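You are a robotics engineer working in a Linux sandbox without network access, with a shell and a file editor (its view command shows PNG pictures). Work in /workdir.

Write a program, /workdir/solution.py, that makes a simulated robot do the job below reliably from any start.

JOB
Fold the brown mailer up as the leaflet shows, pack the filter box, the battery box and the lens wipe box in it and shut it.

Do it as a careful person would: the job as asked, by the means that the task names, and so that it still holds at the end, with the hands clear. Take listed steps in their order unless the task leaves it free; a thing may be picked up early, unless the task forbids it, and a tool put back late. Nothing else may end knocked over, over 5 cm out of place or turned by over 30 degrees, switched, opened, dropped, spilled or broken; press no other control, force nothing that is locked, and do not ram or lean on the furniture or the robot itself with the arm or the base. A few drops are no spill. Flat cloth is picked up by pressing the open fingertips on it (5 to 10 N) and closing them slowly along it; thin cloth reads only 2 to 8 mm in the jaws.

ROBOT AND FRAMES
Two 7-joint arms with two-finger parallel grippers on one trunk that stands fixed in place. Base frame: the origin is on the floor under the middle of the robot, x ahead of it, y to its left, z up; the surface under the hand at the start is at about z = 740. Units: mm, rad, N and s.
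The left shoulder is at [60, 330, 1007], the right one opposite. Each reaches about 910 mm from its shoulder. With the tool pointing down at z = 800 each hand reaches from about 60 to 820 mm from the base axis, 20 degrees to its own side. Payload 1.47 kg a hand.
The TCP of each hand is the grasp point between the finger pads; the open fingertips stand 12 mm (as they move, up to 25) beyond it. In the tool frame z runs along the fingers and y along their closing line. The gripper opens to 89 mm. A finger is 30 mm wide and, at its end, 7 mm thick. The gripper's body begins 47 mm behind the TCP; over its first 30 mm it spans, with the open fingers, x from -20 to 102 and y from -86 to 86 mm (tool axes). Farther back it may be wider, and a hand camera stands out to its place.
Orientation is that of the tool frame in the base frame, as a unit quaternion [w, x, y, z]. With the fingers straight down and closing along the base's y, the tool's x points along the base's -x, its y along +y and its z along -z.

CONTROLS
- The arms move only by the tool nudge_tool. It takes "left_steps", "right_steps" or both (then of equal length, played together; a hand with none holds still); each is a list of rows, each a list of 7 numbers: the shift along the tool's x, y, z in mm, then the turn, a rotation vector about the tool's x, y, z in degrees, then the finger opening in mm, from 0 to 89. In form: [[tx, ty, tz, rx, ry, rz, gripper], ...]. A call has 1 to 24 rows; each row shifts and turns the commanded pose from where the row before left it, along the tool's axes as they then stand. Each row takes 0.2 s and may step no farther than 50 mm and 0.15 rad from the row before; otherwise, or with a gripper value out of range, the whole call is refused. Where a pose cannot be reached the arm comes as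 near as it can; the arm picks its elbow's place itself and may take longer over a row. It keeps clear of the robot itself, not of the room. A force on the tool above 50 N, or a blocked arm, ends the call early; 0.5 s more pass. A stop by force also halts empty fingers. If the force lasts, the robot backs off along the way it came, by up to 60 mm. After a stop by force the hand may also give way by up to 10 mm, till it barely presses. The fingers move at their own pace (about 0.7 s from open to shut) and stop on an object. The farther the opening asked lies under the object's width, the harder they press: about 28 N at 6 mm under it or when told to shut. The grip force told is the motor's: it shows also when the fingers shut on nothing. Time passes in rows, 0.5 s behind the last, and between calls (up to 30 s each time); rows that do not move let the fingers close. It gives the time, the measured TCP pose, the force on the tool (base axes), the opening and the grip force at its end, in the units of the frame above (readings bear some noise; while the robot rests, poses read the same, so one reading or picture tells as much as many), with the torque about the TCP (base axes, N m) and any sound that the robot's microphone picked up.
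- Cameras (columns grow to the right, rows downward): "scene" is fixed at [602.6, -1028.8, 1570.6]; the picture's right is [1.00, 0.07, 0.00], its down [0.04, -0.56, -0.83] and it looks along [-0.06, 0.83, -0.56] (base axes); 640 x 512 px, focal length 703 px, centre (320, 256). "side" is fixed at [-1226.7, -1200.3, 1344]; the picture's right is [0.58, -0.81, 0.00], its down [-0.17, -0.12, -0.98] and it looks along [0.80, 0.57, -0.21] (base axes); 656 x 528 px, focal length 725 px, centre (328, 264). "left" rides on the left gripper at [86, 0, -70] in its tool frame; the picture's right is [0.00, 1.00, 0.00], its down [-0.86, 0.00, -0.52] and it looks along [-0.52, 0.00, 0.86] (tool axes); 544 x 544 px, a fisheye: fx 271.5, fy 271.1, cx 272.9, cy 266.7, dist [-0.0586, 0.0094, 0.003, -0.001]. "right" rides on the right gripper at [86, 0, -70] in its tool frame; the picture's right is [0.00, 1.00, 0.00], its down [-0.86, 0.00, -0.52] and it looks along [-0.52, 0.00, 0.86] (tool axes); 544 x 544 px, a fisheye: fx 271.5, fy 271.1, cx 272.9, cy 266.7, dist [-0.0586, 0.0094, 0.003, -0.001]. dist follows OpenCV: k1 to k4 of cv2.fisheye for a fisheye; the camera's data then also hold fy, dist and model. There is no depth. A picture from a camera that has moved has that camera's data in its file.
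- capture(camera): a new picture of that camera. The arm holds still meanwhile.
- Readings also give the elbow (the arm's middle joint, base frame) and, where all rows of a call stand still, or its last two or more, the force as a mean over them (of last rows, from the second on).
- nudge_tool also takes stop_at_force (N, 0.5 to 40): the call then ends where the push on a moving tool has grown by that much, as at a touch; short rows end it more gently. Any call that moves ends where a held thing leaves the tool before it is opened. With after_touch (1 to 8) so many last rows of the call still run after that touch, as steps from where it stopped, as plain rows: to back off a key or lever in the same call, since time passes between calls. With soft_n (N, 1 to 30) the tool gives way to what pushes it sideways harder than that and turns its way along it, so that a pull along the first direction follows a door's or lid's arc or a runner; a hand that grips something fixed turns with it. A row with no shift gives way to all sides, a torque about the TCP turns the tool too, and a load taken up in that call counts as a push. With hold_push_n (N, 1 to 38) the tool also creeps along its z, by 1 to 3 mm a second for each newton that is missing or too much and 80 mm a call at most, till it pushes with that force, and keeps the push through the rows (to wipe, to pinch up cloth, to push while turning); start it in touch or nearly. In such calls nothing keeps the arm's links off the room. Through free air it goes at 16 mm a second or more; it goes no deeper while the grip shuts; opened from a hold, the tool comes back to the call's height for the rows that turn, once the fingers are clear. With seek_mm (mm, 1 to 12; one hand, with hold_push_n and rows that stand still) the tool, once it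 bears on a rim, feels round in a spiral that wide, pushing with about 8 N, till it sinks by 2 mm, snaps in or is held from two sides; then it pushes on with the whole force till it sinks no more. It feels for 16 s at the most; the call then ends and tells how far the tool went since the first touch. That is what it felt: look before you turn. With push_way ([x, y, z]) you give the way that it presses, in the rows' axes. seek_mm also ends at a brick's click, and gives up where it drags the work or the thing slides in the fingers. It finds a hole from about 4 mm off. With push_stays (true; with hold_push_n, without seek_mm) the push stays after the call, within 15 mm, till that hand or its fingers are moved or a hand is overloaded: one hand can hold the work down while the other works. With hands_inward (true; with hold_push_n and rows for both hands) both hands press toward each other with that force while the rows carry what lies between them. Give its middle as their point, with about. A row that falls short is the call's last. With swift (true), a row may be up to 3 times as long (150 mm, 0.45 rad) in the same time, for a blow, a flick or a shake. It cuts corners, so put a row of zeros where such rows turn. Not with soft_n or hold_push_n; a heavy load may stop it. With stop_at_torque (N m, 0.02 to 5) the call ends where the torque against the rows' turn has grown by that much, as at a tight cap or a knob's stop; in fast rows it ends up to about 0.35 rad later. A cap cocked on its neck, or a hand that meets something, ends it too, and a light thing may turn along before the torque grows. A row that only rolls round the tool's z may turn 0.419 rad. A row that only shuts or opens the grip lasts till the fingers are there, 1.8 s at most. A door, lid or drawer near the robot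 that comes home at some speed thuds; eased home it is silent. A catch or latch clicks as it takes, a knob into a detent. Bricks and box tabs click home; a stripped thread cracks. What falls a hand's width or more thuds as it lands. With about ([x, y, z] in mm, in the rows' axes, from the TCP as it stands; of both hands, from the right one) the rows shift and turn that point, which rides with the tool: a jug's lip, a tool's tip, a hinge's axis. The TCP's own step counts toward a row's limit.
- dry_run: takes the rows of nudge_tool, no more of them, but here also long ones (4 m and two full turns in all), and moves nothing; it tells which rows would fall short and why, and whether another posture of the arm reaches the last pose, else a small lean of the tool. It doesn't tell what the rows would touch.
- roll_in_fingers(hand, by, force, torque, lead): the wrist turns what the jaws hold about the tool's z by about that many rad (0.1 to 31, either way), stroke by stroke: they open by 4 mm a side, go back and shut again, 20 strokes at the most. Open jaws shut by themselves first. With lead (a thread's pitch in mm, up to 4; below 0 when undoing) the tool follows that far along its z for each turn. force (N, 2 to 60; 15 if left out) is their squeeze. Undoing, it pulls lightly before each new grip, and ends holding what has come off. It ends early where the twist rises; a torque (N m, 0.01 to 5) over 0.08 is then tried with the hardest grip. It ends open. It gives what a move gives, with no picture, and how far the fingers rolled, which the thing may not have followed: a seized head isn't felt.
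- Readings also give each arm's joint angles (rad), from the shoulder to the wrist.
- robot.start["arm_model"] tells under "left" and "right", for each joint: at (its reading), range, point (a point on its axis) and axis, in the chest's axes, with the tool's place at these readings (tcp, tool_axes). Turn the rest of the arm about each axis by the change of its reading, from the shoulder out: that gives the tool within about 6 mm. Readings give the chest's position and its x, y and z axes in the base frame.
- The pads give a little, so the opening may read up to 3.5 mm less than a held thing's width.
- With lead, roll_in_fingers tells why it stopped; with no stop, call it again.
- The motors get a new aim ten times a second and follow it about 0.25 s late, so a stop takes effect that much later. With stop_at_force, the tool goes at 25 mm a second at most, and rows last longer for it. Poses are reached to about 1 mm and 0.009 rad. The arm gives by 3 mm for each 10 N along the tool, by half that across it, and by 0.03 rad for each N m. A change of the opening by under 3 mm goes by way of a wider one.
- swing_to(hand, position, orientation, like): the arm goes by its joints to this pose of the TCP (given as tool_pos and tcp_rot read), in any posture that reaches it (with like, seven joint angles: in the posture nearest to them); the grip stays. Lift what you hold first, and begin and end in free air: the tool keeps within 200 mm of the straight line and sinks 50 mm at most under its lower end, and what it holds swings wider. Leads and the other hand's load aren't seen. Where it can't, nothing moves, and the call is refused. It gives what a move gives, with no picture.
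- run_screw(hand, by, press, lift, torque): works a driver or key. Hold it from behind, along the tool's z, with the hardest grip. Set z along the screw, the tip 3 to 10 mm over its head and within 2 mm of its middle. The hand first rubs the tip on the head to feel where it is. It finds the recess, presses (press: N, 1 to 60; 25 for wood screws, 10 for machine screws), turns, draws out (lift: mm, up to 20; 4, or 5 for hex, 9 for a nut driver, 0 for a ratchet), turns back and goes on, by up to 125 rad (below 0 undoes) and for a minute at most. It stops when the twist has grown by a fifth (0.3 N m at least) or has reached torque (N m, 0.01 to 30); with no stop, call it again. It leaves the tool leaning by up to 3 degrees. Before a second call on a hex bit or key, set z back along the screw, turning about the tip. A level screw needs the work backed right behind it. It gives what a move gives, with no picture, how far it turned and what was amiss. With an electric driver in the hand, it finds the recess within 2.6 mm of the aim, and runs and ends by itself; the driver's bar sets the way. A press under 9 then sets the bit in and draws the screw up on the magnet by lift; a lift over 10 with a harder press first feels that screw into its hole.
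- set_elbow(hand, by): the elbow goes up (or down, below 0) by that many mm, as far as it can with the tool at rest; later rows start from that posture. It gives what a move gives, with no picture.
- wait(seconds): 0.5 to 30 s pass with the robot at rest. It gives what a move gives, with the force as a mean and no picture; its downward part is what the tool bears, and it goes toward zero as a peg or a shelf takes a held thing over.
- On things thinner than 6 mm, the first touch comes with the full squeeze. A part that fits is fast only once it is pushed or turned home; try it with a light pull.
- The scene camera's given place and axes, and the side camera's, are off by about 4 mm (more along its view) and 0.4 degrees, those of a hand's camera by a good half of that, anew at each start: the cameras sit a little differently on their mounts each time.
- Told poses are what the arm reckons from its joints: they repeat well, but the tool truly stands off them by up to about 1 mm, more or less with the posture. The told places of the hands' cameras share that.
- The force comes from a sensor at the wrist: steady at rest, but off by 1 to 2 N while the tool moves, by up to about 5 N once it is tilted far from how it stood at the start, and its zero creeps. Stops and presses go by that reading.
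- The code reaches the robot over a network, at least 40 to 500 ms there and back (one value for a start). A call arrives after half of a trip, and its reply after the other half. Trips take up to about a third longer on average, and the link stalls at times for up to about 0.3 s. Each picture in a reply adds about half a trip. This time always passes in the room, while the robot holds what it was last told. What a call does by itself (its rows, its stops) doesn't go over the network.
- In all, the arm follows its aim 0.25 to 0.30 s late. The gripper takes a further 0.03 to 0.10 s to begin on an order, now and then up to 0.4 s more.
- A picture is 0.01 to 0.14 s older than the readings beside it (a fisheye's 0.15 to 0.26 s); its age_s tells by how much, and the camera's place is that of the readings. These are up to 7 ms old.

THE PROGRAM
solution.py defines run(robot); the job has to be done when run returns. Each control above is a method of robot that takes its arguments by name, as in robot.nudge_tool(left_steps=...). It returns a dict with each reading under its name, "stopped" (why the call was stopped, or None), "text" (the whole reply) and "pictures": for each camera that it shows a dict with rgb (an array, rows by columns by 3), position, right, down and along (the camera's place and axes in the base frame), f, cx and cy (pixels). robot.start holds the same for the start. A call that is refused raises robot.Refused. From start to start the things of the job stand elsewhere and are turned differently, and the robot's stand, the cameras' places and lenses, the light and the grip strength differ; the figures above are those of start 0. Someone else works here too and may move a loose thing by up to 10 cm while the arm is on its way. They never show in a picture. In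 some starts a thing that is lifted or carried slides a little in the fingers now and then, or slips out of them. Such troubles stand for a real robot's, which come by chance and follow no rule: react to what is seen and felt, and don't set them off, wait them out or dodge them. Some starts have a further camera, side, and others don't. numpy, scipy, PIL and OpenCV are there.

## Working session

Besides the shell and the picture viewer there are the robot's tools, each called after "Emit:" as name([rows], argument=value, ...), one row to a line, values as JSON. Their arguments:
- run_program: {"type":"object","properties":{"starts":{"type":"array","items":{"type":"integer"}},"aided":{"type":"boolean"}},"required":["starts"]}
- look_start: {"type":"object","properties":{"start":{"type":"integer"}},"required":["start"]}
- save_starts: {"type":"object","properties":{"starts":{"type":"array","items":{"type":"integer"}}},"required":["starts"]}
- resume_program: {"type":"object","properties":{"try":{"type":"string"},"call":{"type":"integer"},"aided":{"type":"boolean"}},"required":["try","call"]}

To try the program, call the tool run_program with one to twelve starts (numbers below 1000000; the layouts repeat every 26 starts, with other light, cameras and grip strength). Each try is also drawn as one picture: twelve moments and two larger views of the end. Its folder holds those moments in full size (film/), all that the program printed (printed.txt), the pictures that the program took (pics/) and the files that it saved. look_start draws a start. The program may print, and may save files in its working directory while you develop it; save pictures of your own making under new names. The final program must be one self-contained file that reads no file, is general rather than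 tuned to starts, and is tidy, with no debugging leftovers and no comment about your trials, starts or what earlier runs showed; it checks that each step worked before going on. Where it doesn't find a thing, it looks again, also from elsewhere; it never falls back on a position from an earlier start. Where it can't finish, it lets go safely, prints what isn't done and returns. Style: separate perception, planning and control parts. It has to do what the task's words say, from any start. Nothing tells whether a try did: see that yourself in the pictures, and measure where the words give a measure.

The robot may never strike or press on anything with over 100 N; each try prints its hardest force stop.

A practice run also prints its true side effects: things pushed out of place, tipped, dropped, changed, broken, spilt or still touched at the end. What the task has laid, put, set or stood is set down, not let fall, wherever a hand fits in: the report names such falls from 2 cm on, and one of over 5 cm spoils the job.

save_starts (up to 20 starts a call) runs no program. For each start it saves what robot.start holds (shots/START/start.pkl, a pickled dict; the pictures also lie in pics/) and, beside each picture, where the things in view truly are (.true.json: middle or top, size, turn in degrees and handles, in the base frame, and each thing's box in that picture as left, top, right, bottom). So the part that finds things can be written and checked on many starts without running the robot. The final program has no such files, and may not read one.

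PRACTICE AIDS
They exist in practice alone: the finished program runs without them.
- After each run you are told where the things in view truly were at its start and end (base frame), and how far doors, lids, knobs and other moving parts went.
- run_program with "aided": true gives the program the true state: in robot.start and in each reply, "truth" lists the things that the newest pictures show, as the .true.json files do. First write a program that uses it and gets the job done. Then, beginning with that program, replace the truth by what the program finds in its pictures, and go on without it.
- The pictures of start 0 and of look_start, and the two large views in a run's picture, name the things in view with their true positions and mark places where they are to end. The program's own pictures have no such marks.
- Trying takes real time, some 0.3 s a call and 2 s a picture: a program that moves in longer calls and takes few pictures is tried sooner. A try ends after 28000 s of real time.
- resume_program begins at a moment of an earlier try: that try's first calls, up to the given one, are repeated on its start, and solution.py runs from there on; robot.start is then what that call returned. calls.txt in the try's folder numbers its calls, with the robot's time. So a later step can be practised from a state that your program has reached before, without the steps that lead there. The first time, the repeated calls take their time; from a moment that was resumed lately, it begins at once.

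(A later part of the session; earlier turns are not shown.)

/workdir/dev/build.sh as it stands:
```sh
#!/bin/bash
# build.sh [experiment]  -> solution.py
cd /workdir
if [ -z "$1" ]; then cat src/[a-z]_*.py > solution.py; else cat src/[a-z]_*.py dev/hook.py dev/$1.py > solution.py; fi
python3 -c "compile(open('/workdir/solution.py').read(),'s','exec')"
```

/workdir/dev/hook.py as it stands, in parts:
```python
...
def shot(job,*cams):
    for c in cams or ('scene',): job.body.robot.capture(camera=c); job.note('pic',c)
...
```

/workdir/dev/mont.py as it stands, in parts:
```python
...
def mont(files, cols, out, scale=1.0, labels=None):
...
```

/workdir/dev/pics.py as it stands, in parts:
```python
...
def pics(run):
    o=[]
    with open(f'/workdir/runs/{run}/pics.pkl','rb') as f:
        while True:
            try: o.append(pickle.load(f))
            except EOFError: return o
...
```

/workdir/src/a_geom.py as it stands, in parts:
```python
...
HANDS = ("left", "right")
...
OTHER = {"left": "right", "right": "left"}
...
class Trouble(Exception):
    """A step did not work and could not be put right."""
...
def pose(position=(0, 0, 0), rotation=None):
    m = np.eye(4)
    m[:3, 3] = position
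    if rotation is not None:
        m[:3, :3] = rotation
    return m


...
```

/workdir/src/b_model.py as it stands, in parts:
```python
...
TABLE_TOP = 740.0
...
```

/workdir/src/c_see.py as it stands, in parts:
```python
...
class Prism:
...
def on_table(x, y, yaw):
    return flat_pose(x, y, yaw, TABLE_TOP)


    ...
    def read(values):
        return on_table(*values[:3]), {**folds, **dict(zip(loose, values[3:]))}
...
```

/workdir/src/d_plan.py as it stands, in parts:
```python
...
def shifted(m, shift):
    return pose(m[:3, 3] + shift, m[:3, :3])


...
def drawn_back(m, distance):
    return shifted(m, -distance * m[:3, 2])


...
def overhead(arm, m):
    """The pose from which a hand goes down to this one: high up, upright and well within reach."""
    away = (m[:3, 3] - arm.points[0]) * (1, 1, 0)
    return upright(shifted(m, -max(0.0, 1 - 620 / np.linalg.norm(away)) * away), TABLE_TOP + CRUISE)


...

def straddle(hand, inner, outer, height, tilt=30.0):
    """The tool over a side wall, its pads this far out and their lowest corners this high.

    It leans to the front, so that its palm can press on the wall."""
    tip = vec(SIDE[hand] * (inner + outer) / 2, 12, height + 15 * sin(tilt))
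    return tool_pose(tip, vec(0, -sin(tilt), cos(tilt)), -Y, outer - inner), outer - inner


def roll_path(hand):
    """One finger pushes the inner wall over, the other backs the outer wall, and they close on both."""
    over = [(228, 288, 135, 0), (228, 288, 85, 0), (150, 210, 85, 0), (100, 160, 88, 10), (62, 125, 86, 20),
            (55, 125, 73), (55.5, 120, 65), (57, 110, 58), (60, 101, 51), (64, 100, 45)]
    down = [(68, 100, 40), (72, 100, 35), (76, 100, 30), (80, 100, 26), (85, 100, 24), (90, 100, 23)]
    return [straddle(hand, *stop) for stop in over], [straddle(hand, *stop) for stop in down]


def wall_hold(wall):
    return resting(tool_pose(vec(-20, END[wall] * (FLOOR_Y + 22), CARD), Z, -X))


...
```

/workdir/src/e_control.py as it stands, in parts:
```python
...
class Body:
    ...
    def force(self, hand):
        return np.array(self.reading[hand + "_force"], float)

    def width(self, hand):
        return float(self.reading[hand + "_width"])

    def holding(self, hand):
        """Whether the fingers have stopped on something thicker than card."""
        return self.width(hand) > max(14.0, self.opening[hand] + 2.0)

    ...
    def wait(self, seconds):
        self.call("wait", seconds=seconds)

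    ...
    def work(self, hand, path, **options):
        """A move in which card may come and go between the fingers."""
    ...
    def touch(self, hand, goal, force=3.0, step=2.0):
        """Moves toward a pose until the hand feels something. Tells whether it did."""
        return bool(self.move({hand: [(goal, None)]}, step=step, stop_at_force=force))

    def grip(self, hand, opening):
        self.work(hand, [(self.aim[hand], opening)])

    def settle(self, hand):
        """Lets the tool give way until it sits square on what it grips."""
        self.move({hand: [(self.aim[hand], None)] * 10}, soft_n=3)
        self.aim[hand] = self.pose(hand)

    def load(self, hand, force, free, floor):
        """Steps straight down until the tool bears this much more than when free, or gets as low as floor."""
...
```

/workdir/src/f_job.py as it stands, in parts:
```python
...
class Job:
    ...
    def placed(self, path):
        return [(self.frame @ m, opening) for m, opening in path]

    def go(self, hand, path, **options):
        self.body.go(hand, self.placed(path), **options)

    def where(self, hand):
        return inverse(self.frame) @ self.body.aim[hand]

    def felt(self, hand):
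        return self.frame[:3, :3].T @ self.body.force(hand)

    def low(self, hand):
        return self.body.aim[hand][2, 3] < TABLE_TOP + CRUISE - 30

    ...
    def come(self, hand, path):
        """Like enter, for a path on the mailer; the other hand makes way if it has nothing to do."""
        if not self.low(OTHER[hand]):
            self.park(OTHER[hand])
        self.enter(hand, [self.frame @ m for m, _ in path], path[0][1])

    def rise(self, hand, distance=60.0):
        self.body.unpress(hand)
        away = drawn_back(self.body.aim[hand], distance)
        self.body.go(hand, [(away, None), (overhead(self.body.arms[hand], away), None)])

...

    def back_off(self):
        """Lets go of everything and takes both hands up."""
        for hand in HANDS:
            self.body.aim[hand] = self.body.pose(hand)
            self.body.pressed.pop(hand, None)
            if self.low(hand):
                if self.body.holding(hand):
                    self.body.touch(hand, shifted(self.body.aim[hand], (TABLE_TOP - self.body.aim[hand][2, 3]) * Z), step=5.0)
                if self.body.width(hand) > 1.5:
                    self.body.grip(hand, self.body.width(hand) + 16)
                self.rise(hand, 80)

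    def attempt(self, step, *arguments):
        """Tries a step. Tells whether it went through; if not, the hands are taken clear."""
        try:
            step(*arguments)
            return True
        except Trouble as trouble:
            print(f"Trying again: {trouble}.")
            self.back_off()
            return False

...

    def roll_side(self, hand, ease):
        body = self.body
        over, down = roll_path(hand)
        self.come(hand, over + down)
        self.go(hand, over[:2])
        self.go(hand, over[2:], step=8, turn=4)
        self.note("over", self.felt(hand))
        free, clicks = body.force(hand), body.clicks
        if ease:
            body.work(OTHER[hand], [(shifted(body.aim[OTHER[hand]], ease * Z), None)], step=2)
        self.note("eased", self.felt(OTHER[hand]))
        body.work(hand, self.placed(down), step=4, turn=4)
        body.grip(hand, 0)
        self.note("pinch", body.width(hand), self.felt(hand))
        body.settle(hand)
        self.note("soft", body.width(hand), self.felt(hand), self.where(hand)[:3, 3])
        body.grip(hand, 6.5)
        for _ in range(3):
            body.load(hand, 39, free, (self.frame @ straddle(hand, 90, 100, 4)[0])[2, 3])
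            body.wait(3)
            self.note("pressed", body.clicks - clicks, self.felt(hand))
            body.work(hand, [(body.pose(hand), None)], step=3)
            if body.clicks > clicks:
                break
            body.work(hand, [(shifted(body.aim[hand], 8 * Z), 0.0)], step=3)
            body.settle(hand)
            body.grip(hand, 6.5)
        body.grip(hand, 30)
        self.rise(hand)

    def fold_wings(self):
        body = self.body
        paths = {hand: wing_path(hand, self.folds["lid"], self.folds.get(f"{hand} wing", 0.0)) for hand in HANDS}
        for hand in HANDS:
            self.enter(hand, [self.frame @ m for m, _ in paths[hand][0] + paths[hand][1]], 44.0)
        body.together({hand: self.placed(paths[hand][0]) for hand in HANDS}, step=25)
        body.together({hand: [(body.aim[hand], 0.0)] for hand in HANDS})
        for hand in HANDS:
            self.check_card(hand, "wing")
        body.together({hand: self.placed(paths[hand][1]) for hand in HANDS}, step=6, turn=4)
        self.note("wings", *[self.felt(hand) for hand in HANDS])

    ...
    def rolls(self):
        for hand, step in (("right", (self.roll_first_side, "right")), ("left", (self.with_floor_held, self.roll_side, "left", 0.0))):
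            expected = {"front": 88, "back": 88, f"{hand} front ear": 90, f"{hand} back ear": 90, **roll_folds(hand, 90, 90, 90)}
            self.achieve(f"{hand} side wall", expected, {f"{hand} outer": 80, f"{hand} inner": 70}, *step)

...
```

```bash
cd /workdir; cat dev/x4.py; cat > dev/x5.py <<'EOF'

def run(robot):
    job=Job(robot); b=job.body
    job.frame=on_table(502.3,-24.7,-86.1)
    b.opening={'left':28.0,'right':6.5}
    def st(tag):
        job.note(tag, *[job.where(h)[:3,3] for h in HANDS], *[b.width(h) for h in HANDS], *[job.felt(h) for h in HANDS])
        job.body.robot.capture(camera='scene'); job.body.robot.capture(camera='right'); job.note('pic')
    st('start')
    for hand in HANDS:
        b.aim[hand]=b.pose(hand)
        if b.width(hand)>1.5: b.grip(hand,b.width(hand)+16)
        st('opened '+hand)
        away=drawn_back(b.aim[hand],80)
        b.go(hand,[(away,None)])
        st('drawn '+hand)
        b.go(hand,[(overhead(b.arms[hand],away),None)])
        st('up '+hand)
EOF
dev/build.sh x5; sed -n 105,125p runs/059_start11/calls.txt; grep -n "" runs/059_start11/log.txt | sed -n '55,100p' | cut -c1-200
```

```text
ERR=([-1.5,-2.3,-1.2,0.2,0.2,-0.2],[-3.,-0.8,-0.2,0.2,0.1,-0.4])
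def run(robot):
    job=Job(robot); t=[x for x in robot.start['truth'] if x['name']=='brown mailer']
    job.frame=on_table(488,-31,-86)
    job.folds={"front":90,"back":88,"lid":90,"tuck":90,**{f"{h} {n}":90 for h in HANDS for n in ("front ear","back ear","wing","outer","top","inner")}}
    job.errors={'left':np.array(ERR[0]),'right':np.array(ERR[1])}
    job.look(); job.square_up(); job.look({"back":90}); shot(job,'scene','side')
105 298.5 s swing_to
106 303.7 s swing_to
107 306.1 s nudge_tool
108 306.2 s capture
109 306.6 s capture
110 312.4 s swing_to
111 318.7 s swing_to
112 322.1 s nudge_tool
113 323.9 s nudge_tool
114 325.6 s nudge_tool
115 327.2 s nudge_tool
116 329.6 s swing_to
117 331.9 s nudge_tool
118 339.2 s swing_to
119 343.7 s swing_to
120 345.3 s nudge_tool
121 345.5 s capture
122 345.8 s capture
123 352.3 s swing_to
124 358.7 s swing_to
125 361.2 s nudge_tool
55:388.7 #134 enter left 1.7 | Lfe=84 f=76
56:399.3 #137 ear [-0.2 -0.9  0.3] | Lbe=145 b=72
57:424.6 #147 look | Lbe=84
58:      seen [555.7 -45.2 -89.7] f=76 Rfe=13 b=71 Rbe=15 lid=1 Lfe=83 Lbe=83
59:431.0 #148 enter left 0.5 | b=71
60:442.8 #151 touched [ 0.4  1.6 -0.3] |
61:446.1 #153 held [ 0.1  1.1 -1. ] [-2.8  1.8 25. ] |
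62:446.1 #153 enter right 0.3 |
63:457.9 #156 ear [0.8 0.8 0.7] | Rfe=146 f=74
64:468.5 #159 enter right 1.5 | Rfe=85
65:479.4 #162 ear [ 0.9 -0.5  1.1] | Rbe=142 Rw=0 b=68
66:505.3 #172 look | Rbe=83
67:      seen [556.  -45.1 -89.7] f=74 Rfe=85 b=69 Rbe=83 lid=0 Lfe=83 Lbe=84
68:511.8 #173 enter left 0.5 |
69:522.7 #176 touched [ 0.1 -0.1 -0.2] |
70:526.0 #178 held [-0.2 -0.4 -0.9] [-2.8  1.9 25.1] |
71:526.0 #178 enter right 0.1 |
72:536.5 #183 lift 1.2 [ 4.7 -0.3  1.8] [-1.6 -2.8 24.8] |
73:537.4 #184 lift 1.2 [ 7.3 -1.2  2. ] [-1.7 -2.8 24.8] |
74:538.3 #185 lift 1.2 [ 8.8 -0.8  2.3] [-1.8 -2.6 24.7] |
75:543.3 #186 lifting [ 3.8 -2.8  6.7] | Rin=66 Rtop=8
76:551.1 #189 grasp side wall 2.9 [-1.9  1.   0.6] | Rin=60 Rout=4 Rtop=9
77:558.1 #191 peak [ 2.4 -3.1  2.9] | Rbe=86 Rfe=87 Rin=11 Rout=82 Rtop=-3
78:579.9 #201 look | Rfe=85 Rin=30 Rout=43 Rtop=1
79:      seen [556.4 -45.  -89.6] f=74 Rfe=86 b=68 Rbe=83 lid=1 Lfe=84 Lbe=84 Rout=43 Rtop=4 Rin=28
80:586.3 #202 enter right 0.1 | Rbe=83
81:597.1 #205 touched [-1.2  0.4 -0.2] | ~=557,-45,741_y-89
82:600.4 #207 held [-1.1  0.3 -1.2] [-1.9 -1.5 24. ] |
83:600.4 #207 enter left 0.1 |
84:610.7 #212 lift 1.4 [-5.2 -0.6  2.4] [ 1.2 -2.3 24.5] |
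85:611.6 #213 lift 1.4 [-7.3 -0.2  2.5] [ 1.3 -2.2 24.3] |
86:612.6 #214 lift 1.4 [-8.6 -1.4  3.3] [ 1.3 -2.2 24.1] |
87:617.5 #215 lifting [-5.  -2.8  7.9] | Lin=64 Ltop=7
88:625.3 #218 grasp side wall 2.9 [ 2.7  0.8 -0.2] | Lin=60 Lout=5 Ltop=10
89:632.4 #220 peak [-1.9 -0.4  2.4] | Lbe=86 Lfe=87 Lin=11 Lout=82 Ltop=-3
90:653.0 #230 look | Lfe=84 Lin=30 Lout=44 Ltop=1
91:      seen [557.  -44.8 -89.6] f=74 Rfe=87 b=69 Rbe=83 lid=-0 Lfe=84 Lbe=85 Rout=43 Rtop=4 Rin=27 Lout=44 Ltop=4 Lin=27
92:659.7 #231 enter left 0.1 | Lbe=84
93:671.5 #234 square 26.8 [ 0.4 -1.5  5.9] | Lbe=85 Lfe=85 Lout=41 Rfe=86 b=84 f=90
94:673.1 #235 touched [-97.    0.3  78.6] [ 0.2 -0.8  3.5] | Lfe=86 Lout=37 f=89
95:676.0 #237 held [-97.7  -1.7  74.3] [ 0.3 -1.4  9.8] | Lbe=84 Lout=36 Rfe=87 b=89 f=91 ~=557,-45,742_y-89
96:676.0 #237 enter right 0.6 |
97:688.8 #241 over [-0.1  0.8  2.6] | Lbe=86 Lfe=88 Lout=34 Rbe=90 Rfe=90 Rin=117 Rout=90 Rtop=12 ~=557,-45,741_y-89
98:690.3 #242 eased [ 0.4 -0.2  4.8] | Lbe=85 Lfe=86 Rtop=11
99:700.1 #249 pinch 9.2 [-1.   1.6  4.3] | Rin=123 Rout=91 Rtop=56
100:702.8 #250 soft 9.2 [-0.3  0.5  0.4] [95.1 -0.4 53. ] | Lin=29 Rin=121 Rout=90 Rtop=59
```

Emit:
resume_program(try="059_start46", call=274, aided=true)

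```text
start 46: the program ran to its end; ended at 782 s after 20 calls; force stops 1, the hardest at 50 N; side effects: spares box right side is still touched; spares box right inner is still touched; picture: runs/060_start46/film.png
truly, at the start (base frame, mm): brown mailer middle [582.0, 33.0, 741.0], turned 40.0 degrees; filter box middle [534.0, 376.0, 748.0], turned -154.0 degrees; brown mailer inside top [579.0, 36.0, 743.0], turned 40.0 degrees; battery box middle [524.0, -203.0, 751.0], turned 120.0 degrees; lens wipe box middle [677.0, -242.0, 749.0], turned 81.0 degrees; brown mailer lid middle [464.0, 175.0, 741.0], turned to -0.0 degrees (shut 90.0, open 0.0); brown mailer left lid wing middle [379.0, 106.0, 741.0], turned to 0.0 degrees (shut 90.0, open 0.0); brown mailer tuck flap middle [408.0, 243.0, 741.0], turned to -0.0 degrees (shut 90.0, open 0.0); brown mailer back wall middle [523.0, 105.0, 741.0], turned to -0.0 degrees (shut 90.0, open 0.0); brown mailer left inner wall middle [429.0, -94.0, 741.0], turned to 0.0 degrees (shut 90.0, open 0.0); brown mailer left back ear middle [429.0, 26.0, 741.0], turned to 0.0 degrees (shut 90.0, open 0.0); brown mailer left wall top middle [455.0, -72.0, 741.0], turned to 0.0 degrees (shut 90.0, open 0.0); brown mailer right lid wing middle [549.0, 246.0, 741.0], turned to 0.0 degrees (shut 90.0, open 0.0); brown mailer left front ear middle [546.0, -116.0, 741.0], turned to -0.0 degrees (shut 90.0, open 0.0); brown mailer left outer wall middle [482.0, -50.0, 741.0], turned to 0.0 degrees (shut 90.0, open 0.0); brown mailer right back ear middle [618.0, 182.0, 741.0], turned to 0.0 degrees (shut 90.0, open 0.0)
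truly, at the end (base frame, mm): brown mailer middle [416.0, -57.0, 997.0], turned -73.0 degrees; filter box middle [534.0, 376.0, 748.0], turned -154.0 degrees; brown mailer inside top [420.0, -56.0, 996.0], turned -73.0 degrees; battery box middle [468.0, -431.0, 751.0], turned 50.0 degrees; lens wipe box middle [579.0, -448.0, 749.0], turned 50.0 degrees; brown mailer right wall top middle [476.0, -115.0, 1078.0], turned to 45.7 degrees (shut 90.0, open 0.0); brown mailer right outer wall middle [460.0, -132.0, 1054.0], turned to 89.2 degrees (shut 90.0, open 0.0); brown mailer right inner wall middle [459.0, -114.0, 1054.0], turned to 112.1 degrees (shut 90.0, open 0.0); brown mailer right front ear middle [428.0, -130.0, 1076.0], turned to 89.4 degrees (shut 90.0, open 0.0); brown mailer right back ear middle [491.0, -126.0, 1032.0], turned to 89.4 degrees (shut 90.0, open 0.0); brown mailer left lid wing middle [510.0, 99.0, 1007.0], turned to 0.1 degrees (shut 90.0, open 0.0); brown mailer lid middle [541.0, 0.0, 1044.0], turned to -0.4 degrees (shut 90.0, open 0.0); brown mailer right lid wing middle [573.0, -99.0, 1082.0], turned to 0.2 degrees (shut 90.0, open 0.0); brown mailer tuck flap middle [594.0, 38.0, 1102.0], turned to 0.0 degrees (shut 90.0, open 0.0); brown mailer left back ear middle [437.0, 47.0, 967.0], turned to 83.5 degrees (shut 90.0, open 0.0); brown mailer front wall middle [377.0, -47.0, 1057.0], turned to 82.3 degrees (shut 90.0, open 0.0)
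truly, parts that move: brown mailer lid turns from 90 (shut) to 0 (open) degrees: -0 at the start, -0.4 to 0.1 on the way, -0.4 at the end; brown mailer left lid wing turns from 90 (shut) to 0 (open) degrees: 0 at the start, 0 to 0.1 on the way, 0.1 at the end; brown mailer tuck flap turns from 90 (shut) to 0 (open) degrees: -0 at the start, -0 to -0 on the way, 0 at the end; brown mailer back wall turns from 90 (shut) to 0 (open) degrees: -0 at the start, -0.1 to 136.4 on the way, 82.3 at the end; brown mailer left inner wall turns from 90 (shut) to 0 (open) degrees: 0 at the start, 0 to 65.5 on the way, 29.9 at the end; brown mailer left back ear turns from 90 (shut) to 0 (open) degrees: 0 at the start, -1.2 to 145.1 on the way, 83.5 at the end; brown mailer left wall top turns from 90 (shut) to 0 (open) degrees: 0 at the start, -2.7 to 9.2 on the way, 1.3 at the end; brown mailer right lid wing turns from 90 (shut) to 0 (open) degrees: 0 at the start, 0 to 0.2 on the way, 0.2 at the end
```

```bash
cd /workdir; cut -c1-260 runs/060_start46/log.txt; ls runs/060_start46/pics; cat dev/mont.py; cat dev/crop.py
```

```text
766.6 #0 start [-99.8  -3.   75.8] [97.3 -2.3 42.8] 28.4 9.2 [ 0.1 -0.   2.1] [-0.9 -0.9  1.6] | Lbe=84 Lfe=85 Lin=30 Lout=35 Ltop=1 Rbe=90 Rfe=90 Rin=116 Rout=90 Rtop=63 bat=468,-431,751_y50 fil=534,376,748_y-154 len=579,-448,749_y50 ~=502,-27,742_y-86
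766.6 #2 pic | Rin=117
768.4 #3 opened left [-99.8  -3.   75.8] [97.3 -2.3 42.8] 45.2 9.2 [-0.1 -0.2  4.8] [ 0.5 -0.4  0.7] | Lfe=86 Rin=118 Rtop=62
768.4 #5 pic |
771.0 #6 drawn left [-99.8  -8.7 155.6] [97.3 -2.3 42.8] 44.4 9.2 [ 0.1 -0.2 -0.3] [0.4 0.1 3. ] | Lfe=85 b=84 f=87
771.0 #8 pic |
773.6 #9 up left [-99.8  -8.7 330. ] [97.3 -2.3 42.8] 44.4 9.2 [ 0.2 -0.2 -0.4] [ 0.7 -0.1  3.1] |
773.6 #11 pic |
775.4 #12 opened right [-99.8  -8.7 330. ] [97.1 -1.5 42.8] 44.4 24.8 [ 0.1 -0.1 -0.1] [ 0.9 -0.5  3.1] | Rin=112 Rtop=59 b=83 f=83 ~=502,-27,741_y-86
775.4 #14 pic |
777.9 #15 drawn right [-99.8  -8.7 330. ] [ 97.1 -42.6 111.5] 44.4 25.2 [-0.1 -0.2 -0.3] [ 0.4 -0.5 -0.4] | Rbe=89 Rfe=89 Rout=89 Rtop=47 b=82 f=82 ~=470,-49,773_y-91_t19
777.9 #17 pic |
781.3 #18 up right [-99.8  -8.7 330. ] [ 97.1 -42.6 330. ] 44.4 26.0 [ 0.2 -0.1 -0.1] [ 0.4 -0.4 -1.3] | Rtop=46 ~=416,-57,997_y-73_t41
781.3 #20 pic |
324_scene.json
324_scene.png
325_right.json
325_right.png
327_scene.json
327_scene.png
328_right.json
328_right.png
330_scene.json
330_scene.png
331_right.json
331_right.png
333_scene.json
333_scene.png
334_right.json
334_right.png
336_scene.json
336_scene.png
337_right.json
337_right.png
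339_scene.json
339_scene.png
340_right.json
340_right.png
342_scene.json
342_scene.png
343_right.json
343_right.png
import sys, cv2, numpy as np
def mont(files, cols, out, scale=1.0, labels=None):
    ims=[cv2.imread(f) if isinstance(f,str) else f for f in files]
    h=max(i.shape[0] for i in ims); w=max(i.shape[1] for i in ims)
    rows=(len(ims)+cols-1)//cols
    M=np.zeros((rows*h,cols*w,3),np.uint8)
    for k,i in enumerate(ims):
        i=i.copy()
        if labels: cv2.putText(i,str(labels[k]),(5,25),0,0.8,(0,255,255),2)
        M[k//cols*h:k//cols*h+i.shape[0],k%cols*w:k%cols*w+i.shape[1]]=i
    if scale!=1: M=cv2.resize(M,None,fx=scale,fy=scale,interpolation=cv2.INTER_AREA if scale<1 else cv2.INTER_CUBIC)
    cv2.imwrite(out,M)
if __name__=='__main__':
    mont(sys.argv[4:],int(sys.argv[2]),sys.argv[1],float(sys.argv[3]))
import sys,glob,cv2; sys.path.insert(0,'/workdir/dev')
from mont import mont
d=sorted(glob.glob('/workdir/runs/*'))[-1]
fs=sorted(glob.glob(d+'/pics/*_scene.png'))[-int(sys.argv[1]) if len(sys.argv)>1 else -1:]
x0,y0,x1,y1=(170,120,430,400)
mont([cv2.resize(cv2.imread(f)[y0:y1,x0:x1],None,fx=2.2,fy=2.2,interpolation=cv2.INTER_CUBIC) for f in fs],min(3,len(fs)),'/workdir/dev/m.png')
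print(fs)
```

```bash
cd /workdir; python3 - <<'EOF'
import sys,cv2; sys.path.insert(0,'dev')
from mont import mont
d='runs/060_start46/pics/'
ims=[cv2.resize(cv2.imread(d+f'{k}_scene.png')[120:440,130:450],(544,544),interpolation=cv2.INTER_CUBIC) for k in (336,339,342)]+[cv2.imread(d+f'{k}_right.png') for k in (337,340,343)]
mont(ims,3,'pics/a.png',0.85)
EOF
```

```text
(no output)
```

View /workdir/pics/a.png

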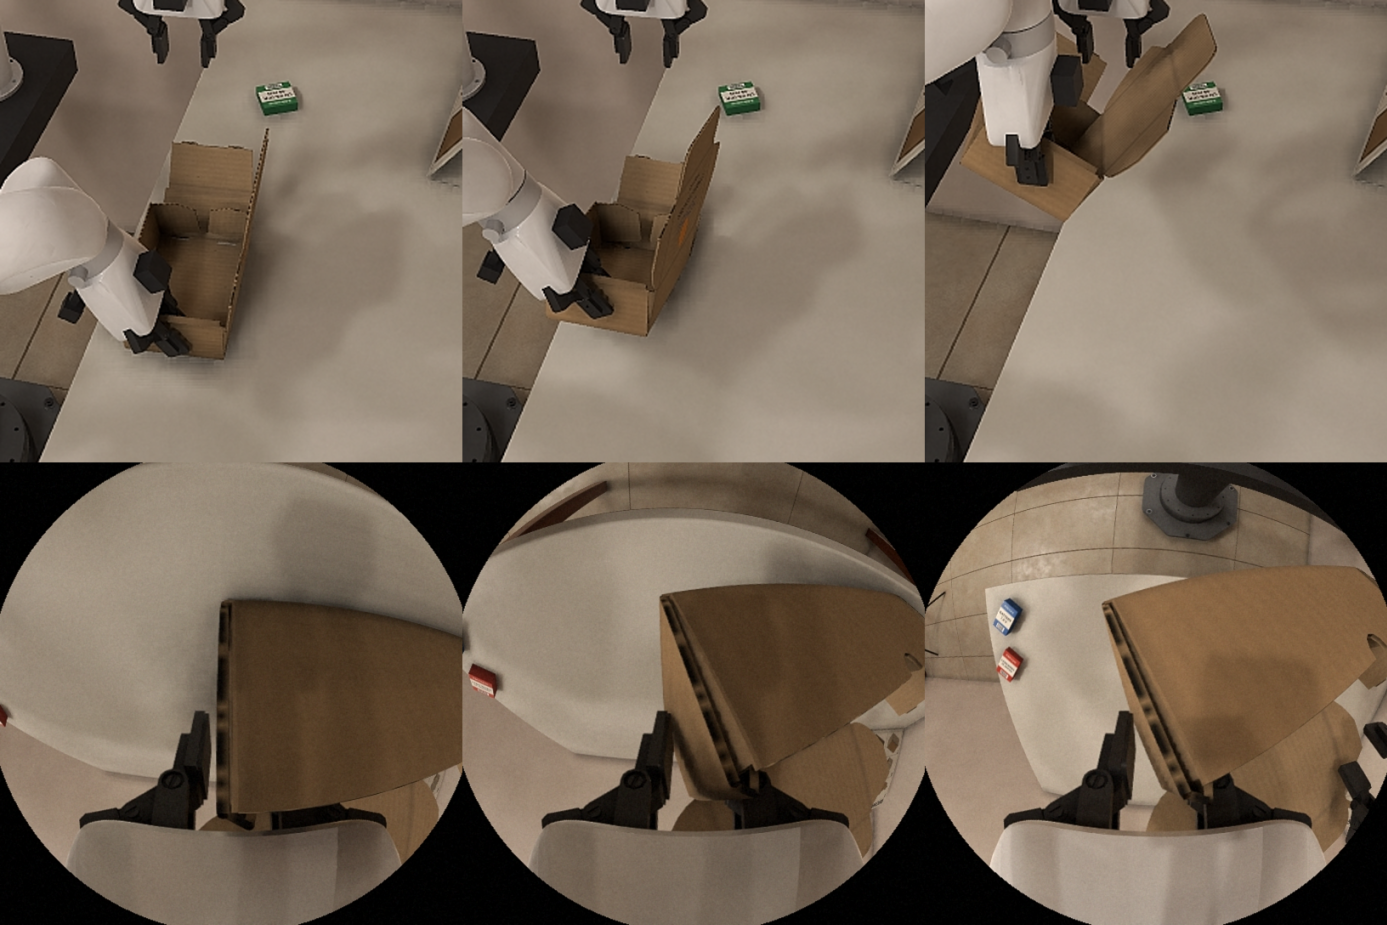

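```bash
cd /workdir; python3 - <<'EOF'
import re
s=open('src/f_job.py').read()
old=s[s.index("    def roll_side(self, hand, ease):"):s.index("    def fold_wings(self):")]
new='''    def roll_side(self, hand, ease):
        """Rolls a side wall over the ears; ease is how far the holding hand gives while the ears are caught."""
        body = self.body
        over, down = roll_path(hand)
        self.come(hand, over + down)
        self.go(hand, over[:2])
        self.go(hand, over[2:], step=8, turn=4)
        self.note("over", self.felt(hand))
        free = body.force(hand)
        if ease:
            body.work(OTHER[hand], [(shifted(body.aim[OTHER[hand]], ease * Z), None)], step=2)
        self.note("eased", self.felt(OTHER[hand]))
        locked = False
        with contextlib.suppress(Trouble):
            body.work(hand, self.placed(down), step=4, turn=4)
            locked = any(self.lock_roll(hand, free) for _ in range(3))
        if locked:
            body.grip(hand, 30)
        else:
            body.work(hand, self.placed(unroll_path(hand)), step=6, turn=4)
        self.rise(hand)

    def lock_roll(self, hand, free):
        """Presses a rolled wall's tabs into the floor with the palm. Tells whether they clicked."""
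        body, clicks = self.body, self.body.clicks
        body.grip(hand, 0)
        self.note("pinch", body.width(hand), self.felt(hand))
        body.settle(hand)
        self.note("soft", body.width(hand), self.felt(hand), self.where(hand)[:3, 3])
        pinched, height = body.aim[hand], self.where(hand)[2, 3]
        body.grip(hand, 12)
        body.work(hand, [(shifted(pinched, (PALM_DOWN - height) * Z), None)], step=3)
        body.grip(hand, 6.5)
        body.load(hand, 39, free, TABLE_TOP + PALM_DOWN - 10)
        body.wait(3)
        self.note("pressed", body.clicks - clicks, self.felt(hand))
        body.work(hand, [(body.pose(hand), None)], step=3)
        if body.clicks == clicks:
            body.grip(hand, 12)
            body.work(hand, [(pinched, None)], step=3)
        return body.clicks > clicks

'''
s=s.replace(old,new)
old=s[s.index("    def back_off(self):"):s.index("    def attempt(self")]
new='''    def back_off(self):
        """Lets go of everything and takes both hands up. The light mailer is held down until the last."""
        body = self.body
        for hand in sorted(HANDS, key=lambda hand: hand in body.pressed):
            body.aim[hand] = body.pose(hand)
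            body.pressed.pop(hand, None)
            if self.low(hand):
                if body.holding(hand):
                    body.touch(hand, shifted(body.aim[hand], (TABLE_TOP - body.aim[hand][2, 3]) * Z), step=5.0)
                if body.width(hand) > 1.5:
                    body.grip(hand, body.width(hand) + 16)
                self.rise(hand, 80)

'''
s=s.replace(old,new)
open('src/f_job.py','w').write(s)
s=open('src/d_plan.py').read()
s=s.replace('''def wall_hold(wall):''','''def unroll_path(hand):
    """Lets a wall that has not locked spring open until it leaves the fingers."""
    stops = [(80, 102, 25), (68, 102, 40), (60, 104, 51), (55, 112, 58), (50, 125, 68), (48, 137, 86)]
    return [straddle(hand, *stop) for stop in stops]


def wall_hold(wall):''')
s=s.replace('''def straddle(hand, inner''','''# The TCP's height when the palm of a straddling hand is just over the wall.
PALM_DOWN = 44.0


def straddle(hand, inner''')
open('src/d_plan.py','w').write(s)
EOF
grep -n "survey" runs/059_start46/log.txt | tail -1
python3 - <<'EOF'
import pickle
f=open('/workdir/runs/059_start46/pics.pkl','rb')
while True:
    try: p=pickle.load(f)
    except EOFError: break
    if p['call']<250: last=p
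print(last['call'],last['err'],last['folds'])
EOF
```

```text
30:226.1 #84 survey 400.0 [-2.  -3.2  0.3 -0.  -0.1 -0.1] [-0.5 -0.7  1.6 -0.2 -0.   0. ] |
248 {'left': array([-2.02411824, -3.15372956,  0.30135   , -0.0165737 , -0.1204671 ,
       -0.07341774]), 'right': array([-0.48305606, -0.6546434 ,  1.64979029, -0.16899269, -0.03002705,
        0.03846026])} {'front': np.float64(74.63953685413354), 'right front ear': np.float64(84.29551130271962), 'back': np.float64(68.32323713364227), 'right back ear': np.float64(82.7912504892553), 'lid': np.float64(-0.7452024593116574), 'left front ear': np.float64(87.78229794501523), 'left back ear': np.float64(84.71544554965298), 'right outer': np.float64(44.25825766642626), 'right top': np.float64(3.9939366769410634), 'right inner': np.float64(25.9661431824473)}
```

```bash
cd /workdir; cat > dev/state.py <<'EOF'
"""state.py RUN CALL -> prints a restore() for experiments, with what the job knew after that call"""
import pickle,sys,numpy as np
f=open(f'/workdir/runs/{sys.argv[1]}/pics.pkl','rb'); ps=[]
while True:
    try: ps.append(pickle.load(f))
    except EOFError: break
p=next((p for p in ps if p['call']>int(sys.argv[2])),ps[-1])
print(f'''
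def restore(robot):
    job=Job(robot)
    job.frame=np.array({np.round(p['frame'],6).tolist()})
    job.folds={ {k:round(float(v),1) for k,v in p['folds'].items()} }
    job.errors={{h:np.array(e) for h,e in { {h:np.round(e,3).tolist() for h,e in p['err'].items()} }.items()}}
    return job
''')
EOF
(python3 dev/state.py 059_start46 248; cat <<'EOF'
def run(robot):
    job=restore(robot)
    job.rolls(); shot(job,'scene')
EOF
) > dev/x5.py; dev/build.sh x5
```

```text
(no output)
```

Emit:
resume_program(try="059_start46", call=248, aided=true)

```text
start 46: the program ran to its end; ended at 882 s after 81 calls; force stops 0; side effects: none; picture: runs/061_start46/film.png
truly, at the start (base frame, mm): brown mailer middle [582.0, 33.0, 741.0], turned 40.0 degrees; filter box middle [534.0, 376.0, 748.0], turned -154.0 degrees; brown mailer inside top [579.0, 36.0, 743.0], turned 40.0 degrees; battery box middle [524.0, -203.0, 751.0], turned 120.0 degrees; lens wipe box middle [677.0, -242.0, 749.0], turned 81.0 degrees; brown mailer lid middle [464.0, 175.0, 741.0], turned to -0.0 degrees (shut 90.0, open 0.0); brown mailer left lid wing middle [379.0, 106.0, 741.0], turned to 0.0 degrees (shut 90.0, open 0.0); brown mailer tuck flap middle [408.0, 243.0, 741.0], turned to -0.0 degrees (shut 90.0, open 0.0); brown mailer back wall middle [523.0, 105.0, 741.0], turned to -0.0 degrees (shut 90.0, open 0.0); brown mailer left inner wall middle [429.0, -94.0, 741.0], turned to 0.0 degrees (shut 90.0, open 0.0); brown mailer left back ear middle [429.0, 26.0, 741.0], turned to 0.0 degrees (shut 90.0, open 0.0); brown mailer left wall top middle [455.0, -72.0, 741.0], turned to 0.0 degrees (shut 90.0, open 0.0); brown mailer right lid wing middle [549.0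, 246.0, 741.0], turned to 0.0 degrees (shut 90.0, open 0.0); brown mailer left front ear middle [546.0, -116.0, 741.0], turned to -0.0 degrees (shut 90.0, open 0.0); brown mailer left outer wall middle [482.0, -50.0, 741.0], turned to 0.0 degrees (shut 90.0, open 0.0); brown mailer right back ear middle [618.0, 182.0, 741.0], turned to 0.0 degrees (shut 90.0, open 0.0)
truly, at the end (base frame, mm): brown mailer middle [503.0, -26.0, 741.0], turned -86.0 degrees; filter box middle [534.0, 376.0, 748.0], turned -154.0 degrees; brown mailer inside top [507.0, -26.0, 743.0], turned -86.0 degrees; battery box middle [468.0, -431.0, 751.0], turned 50.0 degrees; lens wipe box middle [579.0, -448.0, 749.0], turned 50.0 degrees; brown mailer tuck flap middle [573.0, -21.0, 952.0], turned to 0.0 degrees (shut 90.0, open 0.0); brown mailer left lid wing middle [562.0, 88.0, 865.0], turned to 0.1 degrees (shut 90.0, open 0.0); brown mailer right lid wing middle [577.0, -132.0, 865.0], turned to 0.2 degrees (shut 90.0, open 0.0); brown mailer left wall top middle [496.0, 69.0, 805.0], turned to 84.0 degrees (shut 90.0, open 0.0); brown mailer right wall top middle [510.0, -121.0, 805.0], turned to 87.0 degrees (shut 90.0, open 0.0); brown mailer lid middle [569.0, -22.0, 864.0], turned to -0.4 degrees (shut 90.0, open 0.0); brown mailer left front ear middle [462.0, 66.0, 772.0], turned to 89.5 degrees (shut 90.0, open 0.0); brown mailer right front ear middle [475.0, -124.0, 772.0], turned to 89.5 degrees (shut 90.0, open 0.0); brown mailer left inner wall middle [497.0, 65.0, 774.0], turned to 95.3 degrees (shut 90.0, open 0.0); brown mailer left outer wall middle [496.0, 72.0, 773.0], turned to 89.6 degrees (shut 90.0, open 0.0); brown mailer right inner wall middle [509.0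, -118.0, 774.0], turned to 92.4 degrees (shut 90.0, open 0.0)
truly, parts that move: brown mailer lid turns from 90 (shut) to 0 (open) degrees: -0 at the start, -0.4 to 0.1 on the way, -0.4 at the end; brown mailer left lid wing turns from 90 (shut) to 0 (open) degrees: 0 at the start, 0 to 0.1 on the way, 0.1 at the end; brown mailer tuck flap turns from 90 (shut) to 0 (open) degrees: -0 at the start, -0 to -0 on the way, 0 at the end; brown mailer back wall turns from 90 (shut) to 0 (open) degrees: -0 at the start, -0.1 to 136.4 on the way, 87.9 at the end; brown mailer left inner wall turns from 90 (shut) to 0 (open) degrees: 0 at the start, 0 to 140.2 on the way, 95.3 at the end; brown mailer left back ear turns from 90 (shut) to 0 (open) degrees: 0 at the start, -1.2 to 145.1 on the way, 89.5 at the end; brown mailer left wall top turns from 90 (shut) to 0 (open) degrees: 0 at the start, -2.7 to 85.3 on the way, 84 at the end; brown mailer right lid wing turns from 90 (shut) to 0 (open) degrees: 0 at the start, 0 to 0.2 on the way, 0.2 at the end
```

```bash
cd /workdir; cut -c1-200 runs/061_start46/log.txt
```

```text
714.2 #1 enter left 0.0 | Lbe=85 Lfe=86 Lin=30 Lout=43 Ltop=1 Rin=28 b=68 bat=468,-431,751_y50 f=74 fil=534,376,748_y-154 len=579,-448,749_y50 ~=502,-25,741_y-86
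727.3 #4 square 27.5 [-0.1 -0.2  5.3] | Lbe=86 Rfe=84 b=83 f=88
729.0 #5 touched [-96.6   1.2  77.7] [-0.2 -0.7  3.3] | Lfe=87 Lout=40 Rfe=85 b=85 f=89
732.0 #7 held [-97.   -0.2  73.5] [ 0.4 -1.5 10.7] | Lbe=85 Lout=39 Rfe=87 b=89 f=91 ~=502,-25,742_y-86
732.0 #7 enter right 0.4 |
744.9 #11 over [-0.2  0.2  1.9] | Lbe=86 Lfe=88 Lout=37 Rbe=90 Rfe=90 Rin=116 Rout=90 Rtop=13 ~=502,-25,741_y-86
746.5 #12 eased [0.2 0.1 4.3] | Lbe=85 Lfe=86
   >> stopped in row 2 (right hand): the held thing left the tool; the commanded pose is now the measured one
756.4 #20 pinch 9.5 [0.  1.5 2.5] | Rin=124 Rout=91 Rtop=54 ~=503,-24,741_y-86
759.2 #21 soft 9.2 [ 1.1 -0.4  3. ] [94.1  0.6 53.6] | Rin=121 Rout=90 Rtop=59
764.3 #25 load 9.2 [-1.3 -2.6  7.4] 43.3 | Lbe=83 Lfe=84 Rin=120 Rtop=60 ~=503,-26,741_y-86
765.6 #26 load 9.2 [-3.7 -4.1 15.8] 42.7 | Rin=119 Rtop=61
767.0 #27 load 9.2 [-1.4 -2.5 20.9] 42.3 | Rin=118 Rtop=62
768.4 #28 load 9.5 [ 0.  -1.2 25.1] 40.7 | Rin=104 Rtop=77
   >> heard: click, click
769.8 #29 load 9.5 [-2.1 -4.1 33.5] 39.5 | Rin=98 Rtop=83
770.9 #30 load 10.0 [-0.6 -3.  38.1] 39.0 | Rin=94 Rtop=86
774.7 #31 pressed 2 [ 3.5 -2.2 40.5] | Rin=92 Rtop=88
793.0 #41 look | Lfe=85 Rtop=87
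      seen [502.6 -25.  -85.9] f=89 Rfe=90 b=87 Rbe=90 lid=1 Lfe=88 Lbe=87 Rout=88 Rtop=90 Rin=90 Lout=39 Ltop=0 Lin=28
799.3 #42 enter right 0.1 | f=89
810.3 #45 touched [-0.8 -1.1 -0.3] | Lbe=84 b=88
813.7 #47 held [-0.4 -1.3 -0.8] [-1.7 -0.6 23.9] |
813.7 #47 enter left 1.5 |
826.9 #51 over [ 0.3 -0.1  2.8] | Lbe=90 Lfe=90 Lin=119 Lout=90 Ltop=12
826.9 #51 eased [ 0.7 -2.1 23.8] |
835.8 #58 pinch 9.2 [3.  1.9 3.3] | Lin=123 Lout=91 Ltop=56
838.6 #59 soft 9.2 [ 0.7 -2.7  0.7] [-94.2   1.6  52.4] | Lin=121 Lout=90 Ltop=59
843.4 #63 load 9.2 [-2.6  1.3  7.5] 44.2 | Lin=120
844.8 #64 load 9.2 [-5.2  2.4 14.6] 43.9 | Ltop=60
846.1 #65 load 9.2 [-3.9  2.2 19.6] 43.4 | Lin=119 Ltop=61
847.5 #66 load 9.2 [-3.3  2.1 24.5] 43.1 |
848.9 #67 load 9.5 [-2.5  2.  30.6] 41.5 | Lin=108 Ltop=72
   >> heard: click, click
850.2 #68 load 9.5 [-1.9  1.7 36.1] 40.5 | Lin=100 Ltop=80
851.2 #69 load 9.5 [-2.7  2.1 38.3] 40.3 | Ltop=81
854.9 #70 pressed 2 [-1.7 -1.8 40. ] | Lin=96 Ltop=85
879.6 #80 look | Lin=95 Ltop=84
      seen [502.6 -25.5 -86. ] f=89 Rfe=90 b=87 Rbe=90 lid=1 Lfe=90 Lbe=90 Rout=87 Rtop=89 Rin=90 Lout=88 Ltop=90 Lin=90
879.6 #81 pic scene |
```

```bash
cd /workdir; sed -i 's/        body.grip(hand, 6.5)/        body.grip(hand, 7.8)/' src/f_job.py
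(python3 dev/state.py 059_start46 248; cat <<'EOF'
def run(robot):
    job=restore(robot)
    real=Job.lock_roll; n=[0]
    def fake(self,hand,free):
        n[0]+=1
        if n[0]==1:
            self.body.grip(hand,0); raise Trouble("test")
        return real(self,hand,free)
    Job.lock_roll=fake
    try: job.rolls()
    except Trouble as t: print(t)
    shot(job,'scene')
EOF
) > dev/x5.py; dev/build.sh x5
```

```text
(no output)
```

Emit:
resume_program(try="059_start46", call=248, aided=true)

```text
start 46: the program ran to its end; ended at 897 s after 82 calls; force stops 4, the hardest at 63 N; side effects: none; picture: runs/062_start46/film.png
truly, at the start (base frame, mm): brown mailer middle [582.0, 33.0, 741.0], turned 40.0 degrees; filter box middle [534.0, 376.0, 748.0], turned -154.0 degrees; brown mailer inside top [579.0, 36.0, 743.0], turned 40.0 degrees; battery box middle [524.0, -203.0, 751.0], turned 120.0 degrees; lens wipe box middle [677.0, -242.0, 749.0], turned 81.0 degrees; brown mailer lid middle [464.0, 175.0, 741.0], turned to -0.0 degrees (shut 90.0, open 0.0); brown mailer left lid wing middle [379.0, 106.0, 741.0], turned to 0.0 degrees (shut 90.0, open 0.0); brown mailer tuck flap middle [408.0, 243.0, 741.0], turned to -0.0 degrees (shut 90.0, open 0.0); brown mailer back wall middle [523.0, 105.0, 741.0], turned to -0.0 degrees (shut 90.0, open 0.0); brown mailer left inner wall middle [429.0, -94.0, 741.0], turned to 0.0 degrees (shut 90.0, open 0.0); brown mailer left back ear middle [429.0, 26.0, 741.0], turned to 0.0 degrees (shut 90.0, open 0.0); brown mailer left wall top middle [455.0, -72.0, 741.0], turned to 0.0 degrees (shut 90.0, open 0.0); brown mailer right lid wing middle [549.0, 246.0, 741.0], turned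 to 0.0 degrees (shut 90.0, open 0.0); brown mailer left front ear middle [546.0, -116.0, 741.0], turned to -0.0 degrees (shut 90.0, open 0.0); brown mailer left outer wall middle [482.0, -50.0, 741.0], turned to 0.0 degrees (shut 90.0, open 0.0); brown mailer right back ear middle [618.0, 182.0, 741.0], turned to 0.0 degrees (shut 90.0, open 0.0)
truly, at the end (base frame, mm): brown mailer middle [505.0, 8.0, 741.0], turned -82.0 degrees; filter box middle [534.0, 376.0, 748.0], turned -154.0 degrees; brown mailer inside top [509.0, 9.0, 743.0], turned -82.0 degrees; battery box middle [468.0, -431.0, 751.0], turned 50.0 degrees; lens wipe box middle [579.0, -448.0, 749.0], turned 50.0 degrees; brown mailer tuck flap middle [614.0, 24.0, 947.0], turned to 0.0 degrees (shut 90.0, open 0.0); brown mailer left lid wing middle [579.0, 130.0, 862.0], turned to 0.1 degrees (shut 90.0, open 0.0); brown mailer left inner wall middle [482.0, 175.0, 810.0], turned to 29.6 degrees (shut 90.0, open 0.0); brown mailer right inner wall middle [522.0, -109.0, 803.0], turned to 65.6 degrees (shut 90.0, open 0.0); brown mailer right lid wing middle [610.0, -88.0, 862.0], turned to 0.2 degrees (shut 90.0, open 0.0); brown mailer left front ear middle [452.0, 99.0, 776.0], turned to 86.0 degrees (shut 90.0, open 0.0); brown mailer lid middle [594.0, 21.0, 861.0], turned to -0.4 degrees (shut 90.0, open 0.0); brown mailer left wall top middle [484.0, 160.0, 780.0], turned to 1.1 degrees (shut 90.0, open 0.0); brown mailer right front ear middle [480.0, -94.0, 776.0], turned to 84.4 degrees (shut 90.0, open 0.0); brown mailer right wall top middle [526.0, -136.0, 786.0], turned to 47.2 degrees (shut 90.0, open 0.0); brown mailer left back ear middle [533.0, 111.0, 777.0], turned to 84.6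 degrees (shut 90.0, open 0.0)
truly, parts that move: brown mailer lid turns from 90 (shut) to 0 (open) degrees: -0 at the start, -0.5 to -0 on the way, -0.4 at the end; brown mailer left lid wing turns from 90 (shut) to 0 (open) degrees: 0 at the start, 0 to 0.1 on the way, 0.1 at the end; brown mailer tuck flap turns from 90 (shut) to 0 (open) degrees: -0 at the start, -0 to -0 on the way, 0 at the end; brown mailer back wall turns from 90 (shut) to 0 (open) degrees: -0 at the start, -0 to 90.1 on the way, 81.9 at the end; brown mailer left inner wall turns from 90 (shut) to 0 (open) degrees: 0 at the start, 0 to 30.1 on the way, 29.6 at the end; brown mailer left back ear turns from 90 (shut) to 0 (open) degrees: 0 at the start, 0 to 100.8 on the way, 84.6 at the end; brown mailer left wall top turns from 90 (shut) to 0 (open) degrees: 0 at the start, 0 to 1.4 on the way, 1.1 at the end; brown mailer right lid wing turns from 90 (shut) to 0 (open) degrees: 0 at the start, 0 to 0.2 on the way, 0.2 at the end
Trying again: a move was stopped: stopped in row 6 (right hand): the force on the tool passed its limit at 58 N (the readings are from after the stop); the commanded pose is now the measured one.
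Trying again: a move was stopped: stopped in row 6 (right hand): the force on the tool passed its limit at 63 N (the readings are from after the stop); the commanded pose is now the measured one.
the right side wall could not be folded
```

```bash
cd /workdir; cut -c1-200 runs/062_start46/log.txt | tail -n +8
```

```text
   !! TROUBLE test
778.2 #33 look | Lfe=85 Rfe=84 Rin=79 Rout=51 f=80 ~=503,-26,741_y-86
      seen [503.1 -25.4 -85.5] f=81 Rfe=90 b=76 Rbe=91 lid=1 Lfe=88 Lbe=88 Rout=52 Rtop=66 Rin=31 Lout=36 Ltop=2 Lin=27
785.2 #34 enter left 0.0 | b=77
793.9 #37 square 28.4 [ 0.3 -0.4  5.3] | Lfe=86 Rfe=87 b=83 f=90
795.2 #38 touched [-96.9  -0.4  80.6] [-0.2 -1.   2.8] | Lbe=85 Rfe=86 b=82 f=88
798.1 #40 held [-98.   -2.4  74.5] [ 0.8 -1.7 10. ] | Lbe=84 Rfe=87 b=89 f=90 ~=503,-26,742_y-86
798.1 #40 enter right 0.6 |
811.6 #44 over [11.4 -3.  33.1] | Lbe=92 Lfe=94 Lout=34 Rbe=88 Rfe=88 Rin=66 Rout=52 ~=504,-18,741_y-84
813.1 #45 eased [0.2 0.7 2.7] | Lbe=90 Lfe=92
   >> stopped in row 2 (right hand): the force on the tool passed its limit at 53 N (the readings are from after the stop); the commanded pose is now the me
   !! TROUBLE a move was stopped: stopped in row 2 (right hand): the force on the tool passed its limit at 53 N (the readings are from after the stop); the commanded pose is now the measured one
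   >> stopped in row 6 (right hand): the force on the tool passed its limit at 58 N (the readings are from after the stop); the commanded pose is now the me
   !! TROUBLE a move was stopped: stopped in row 6 (right hand): the force on the tool passed its limit at 58 N (the readings are from after the stop); the commanded pose is now the measured one
838.9 #57 look | Lfe=86 Rfe=84 Rin=73 Rtop=43 f=80 ~=505,-6,741_y-84
      seen [504.5  -6.1 -83.9] f=81 Rfe=90 b=77 Rbe=91 lid=-1 Lfe=88 Lbe=89 Rout=42 Rtop=75 Rin=89 Lout=35 Ltop=3 Lin=27
845.4 #58 enter left 0.1 | Lbe=85 Lout=35 b=77
853.2 #61 square 28.1 [ 0.  -0.7  6.4] | Lfe=88 Rfe=88 b=84 f=92
854.9 #62 touched [-97.7  -1.8  76.2] [ 0.2 -0.2  3.4] | Lfe=87 Rfe=87 b=87 f=91
857.8 #64 held [-97.7  -4.3  73.3] [ 0.2 -1.1 10.9] | Rfe=88 b=90
857.8 #64 enter right 0.6 |
870.9 #68 over [10.3 -2.3 29.5] | Lbe=90 Lfe=88 Rin=61 Rout=42 Rtop=62 ~=505,0,741_y-83
872.5 #69 eased [0.9 0.6 2.3] | Rin=60
   >> stopped in row 2 (right hand): the force on the tool passed its limit at 51 N (the readings are from after the stop); the commanded pose is now the me
   !! TROUBLE a move was stopped: stopped in row 2 (right hand): the force on the tool passed its limit at 51 N (the readings are from after the stop); the commanded pose is now the measured one
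   >> stopped in row 6 (right hand): the force on the tool passed its limit at 63 N (the readings are from after the stop); the commanded pose is now the me
   !! TROUBLE a move was stopped: stopped in row 6 (right hand): the force on the tool passed its limit at 63 N (the readings are from after the stop); the commanded pose is now the measured one
895.5 #81 look | Lbe=85 Lfe=86 Rfe=84 Rin=66 Rtop=47 ~=505,8,741_y-82
      seen [505.5   8.7 -81.7] f=81 Rfe=90 b=77 Rbe=90 lid=-0 Lfe=87 Lbe=91 Rout=42 Rtop=74 Rin=89 Lout=35 Ltop=3 Lin=26
   !! TROUBLE the right side wall could not be folded
895.5 #82 pic scene |
```

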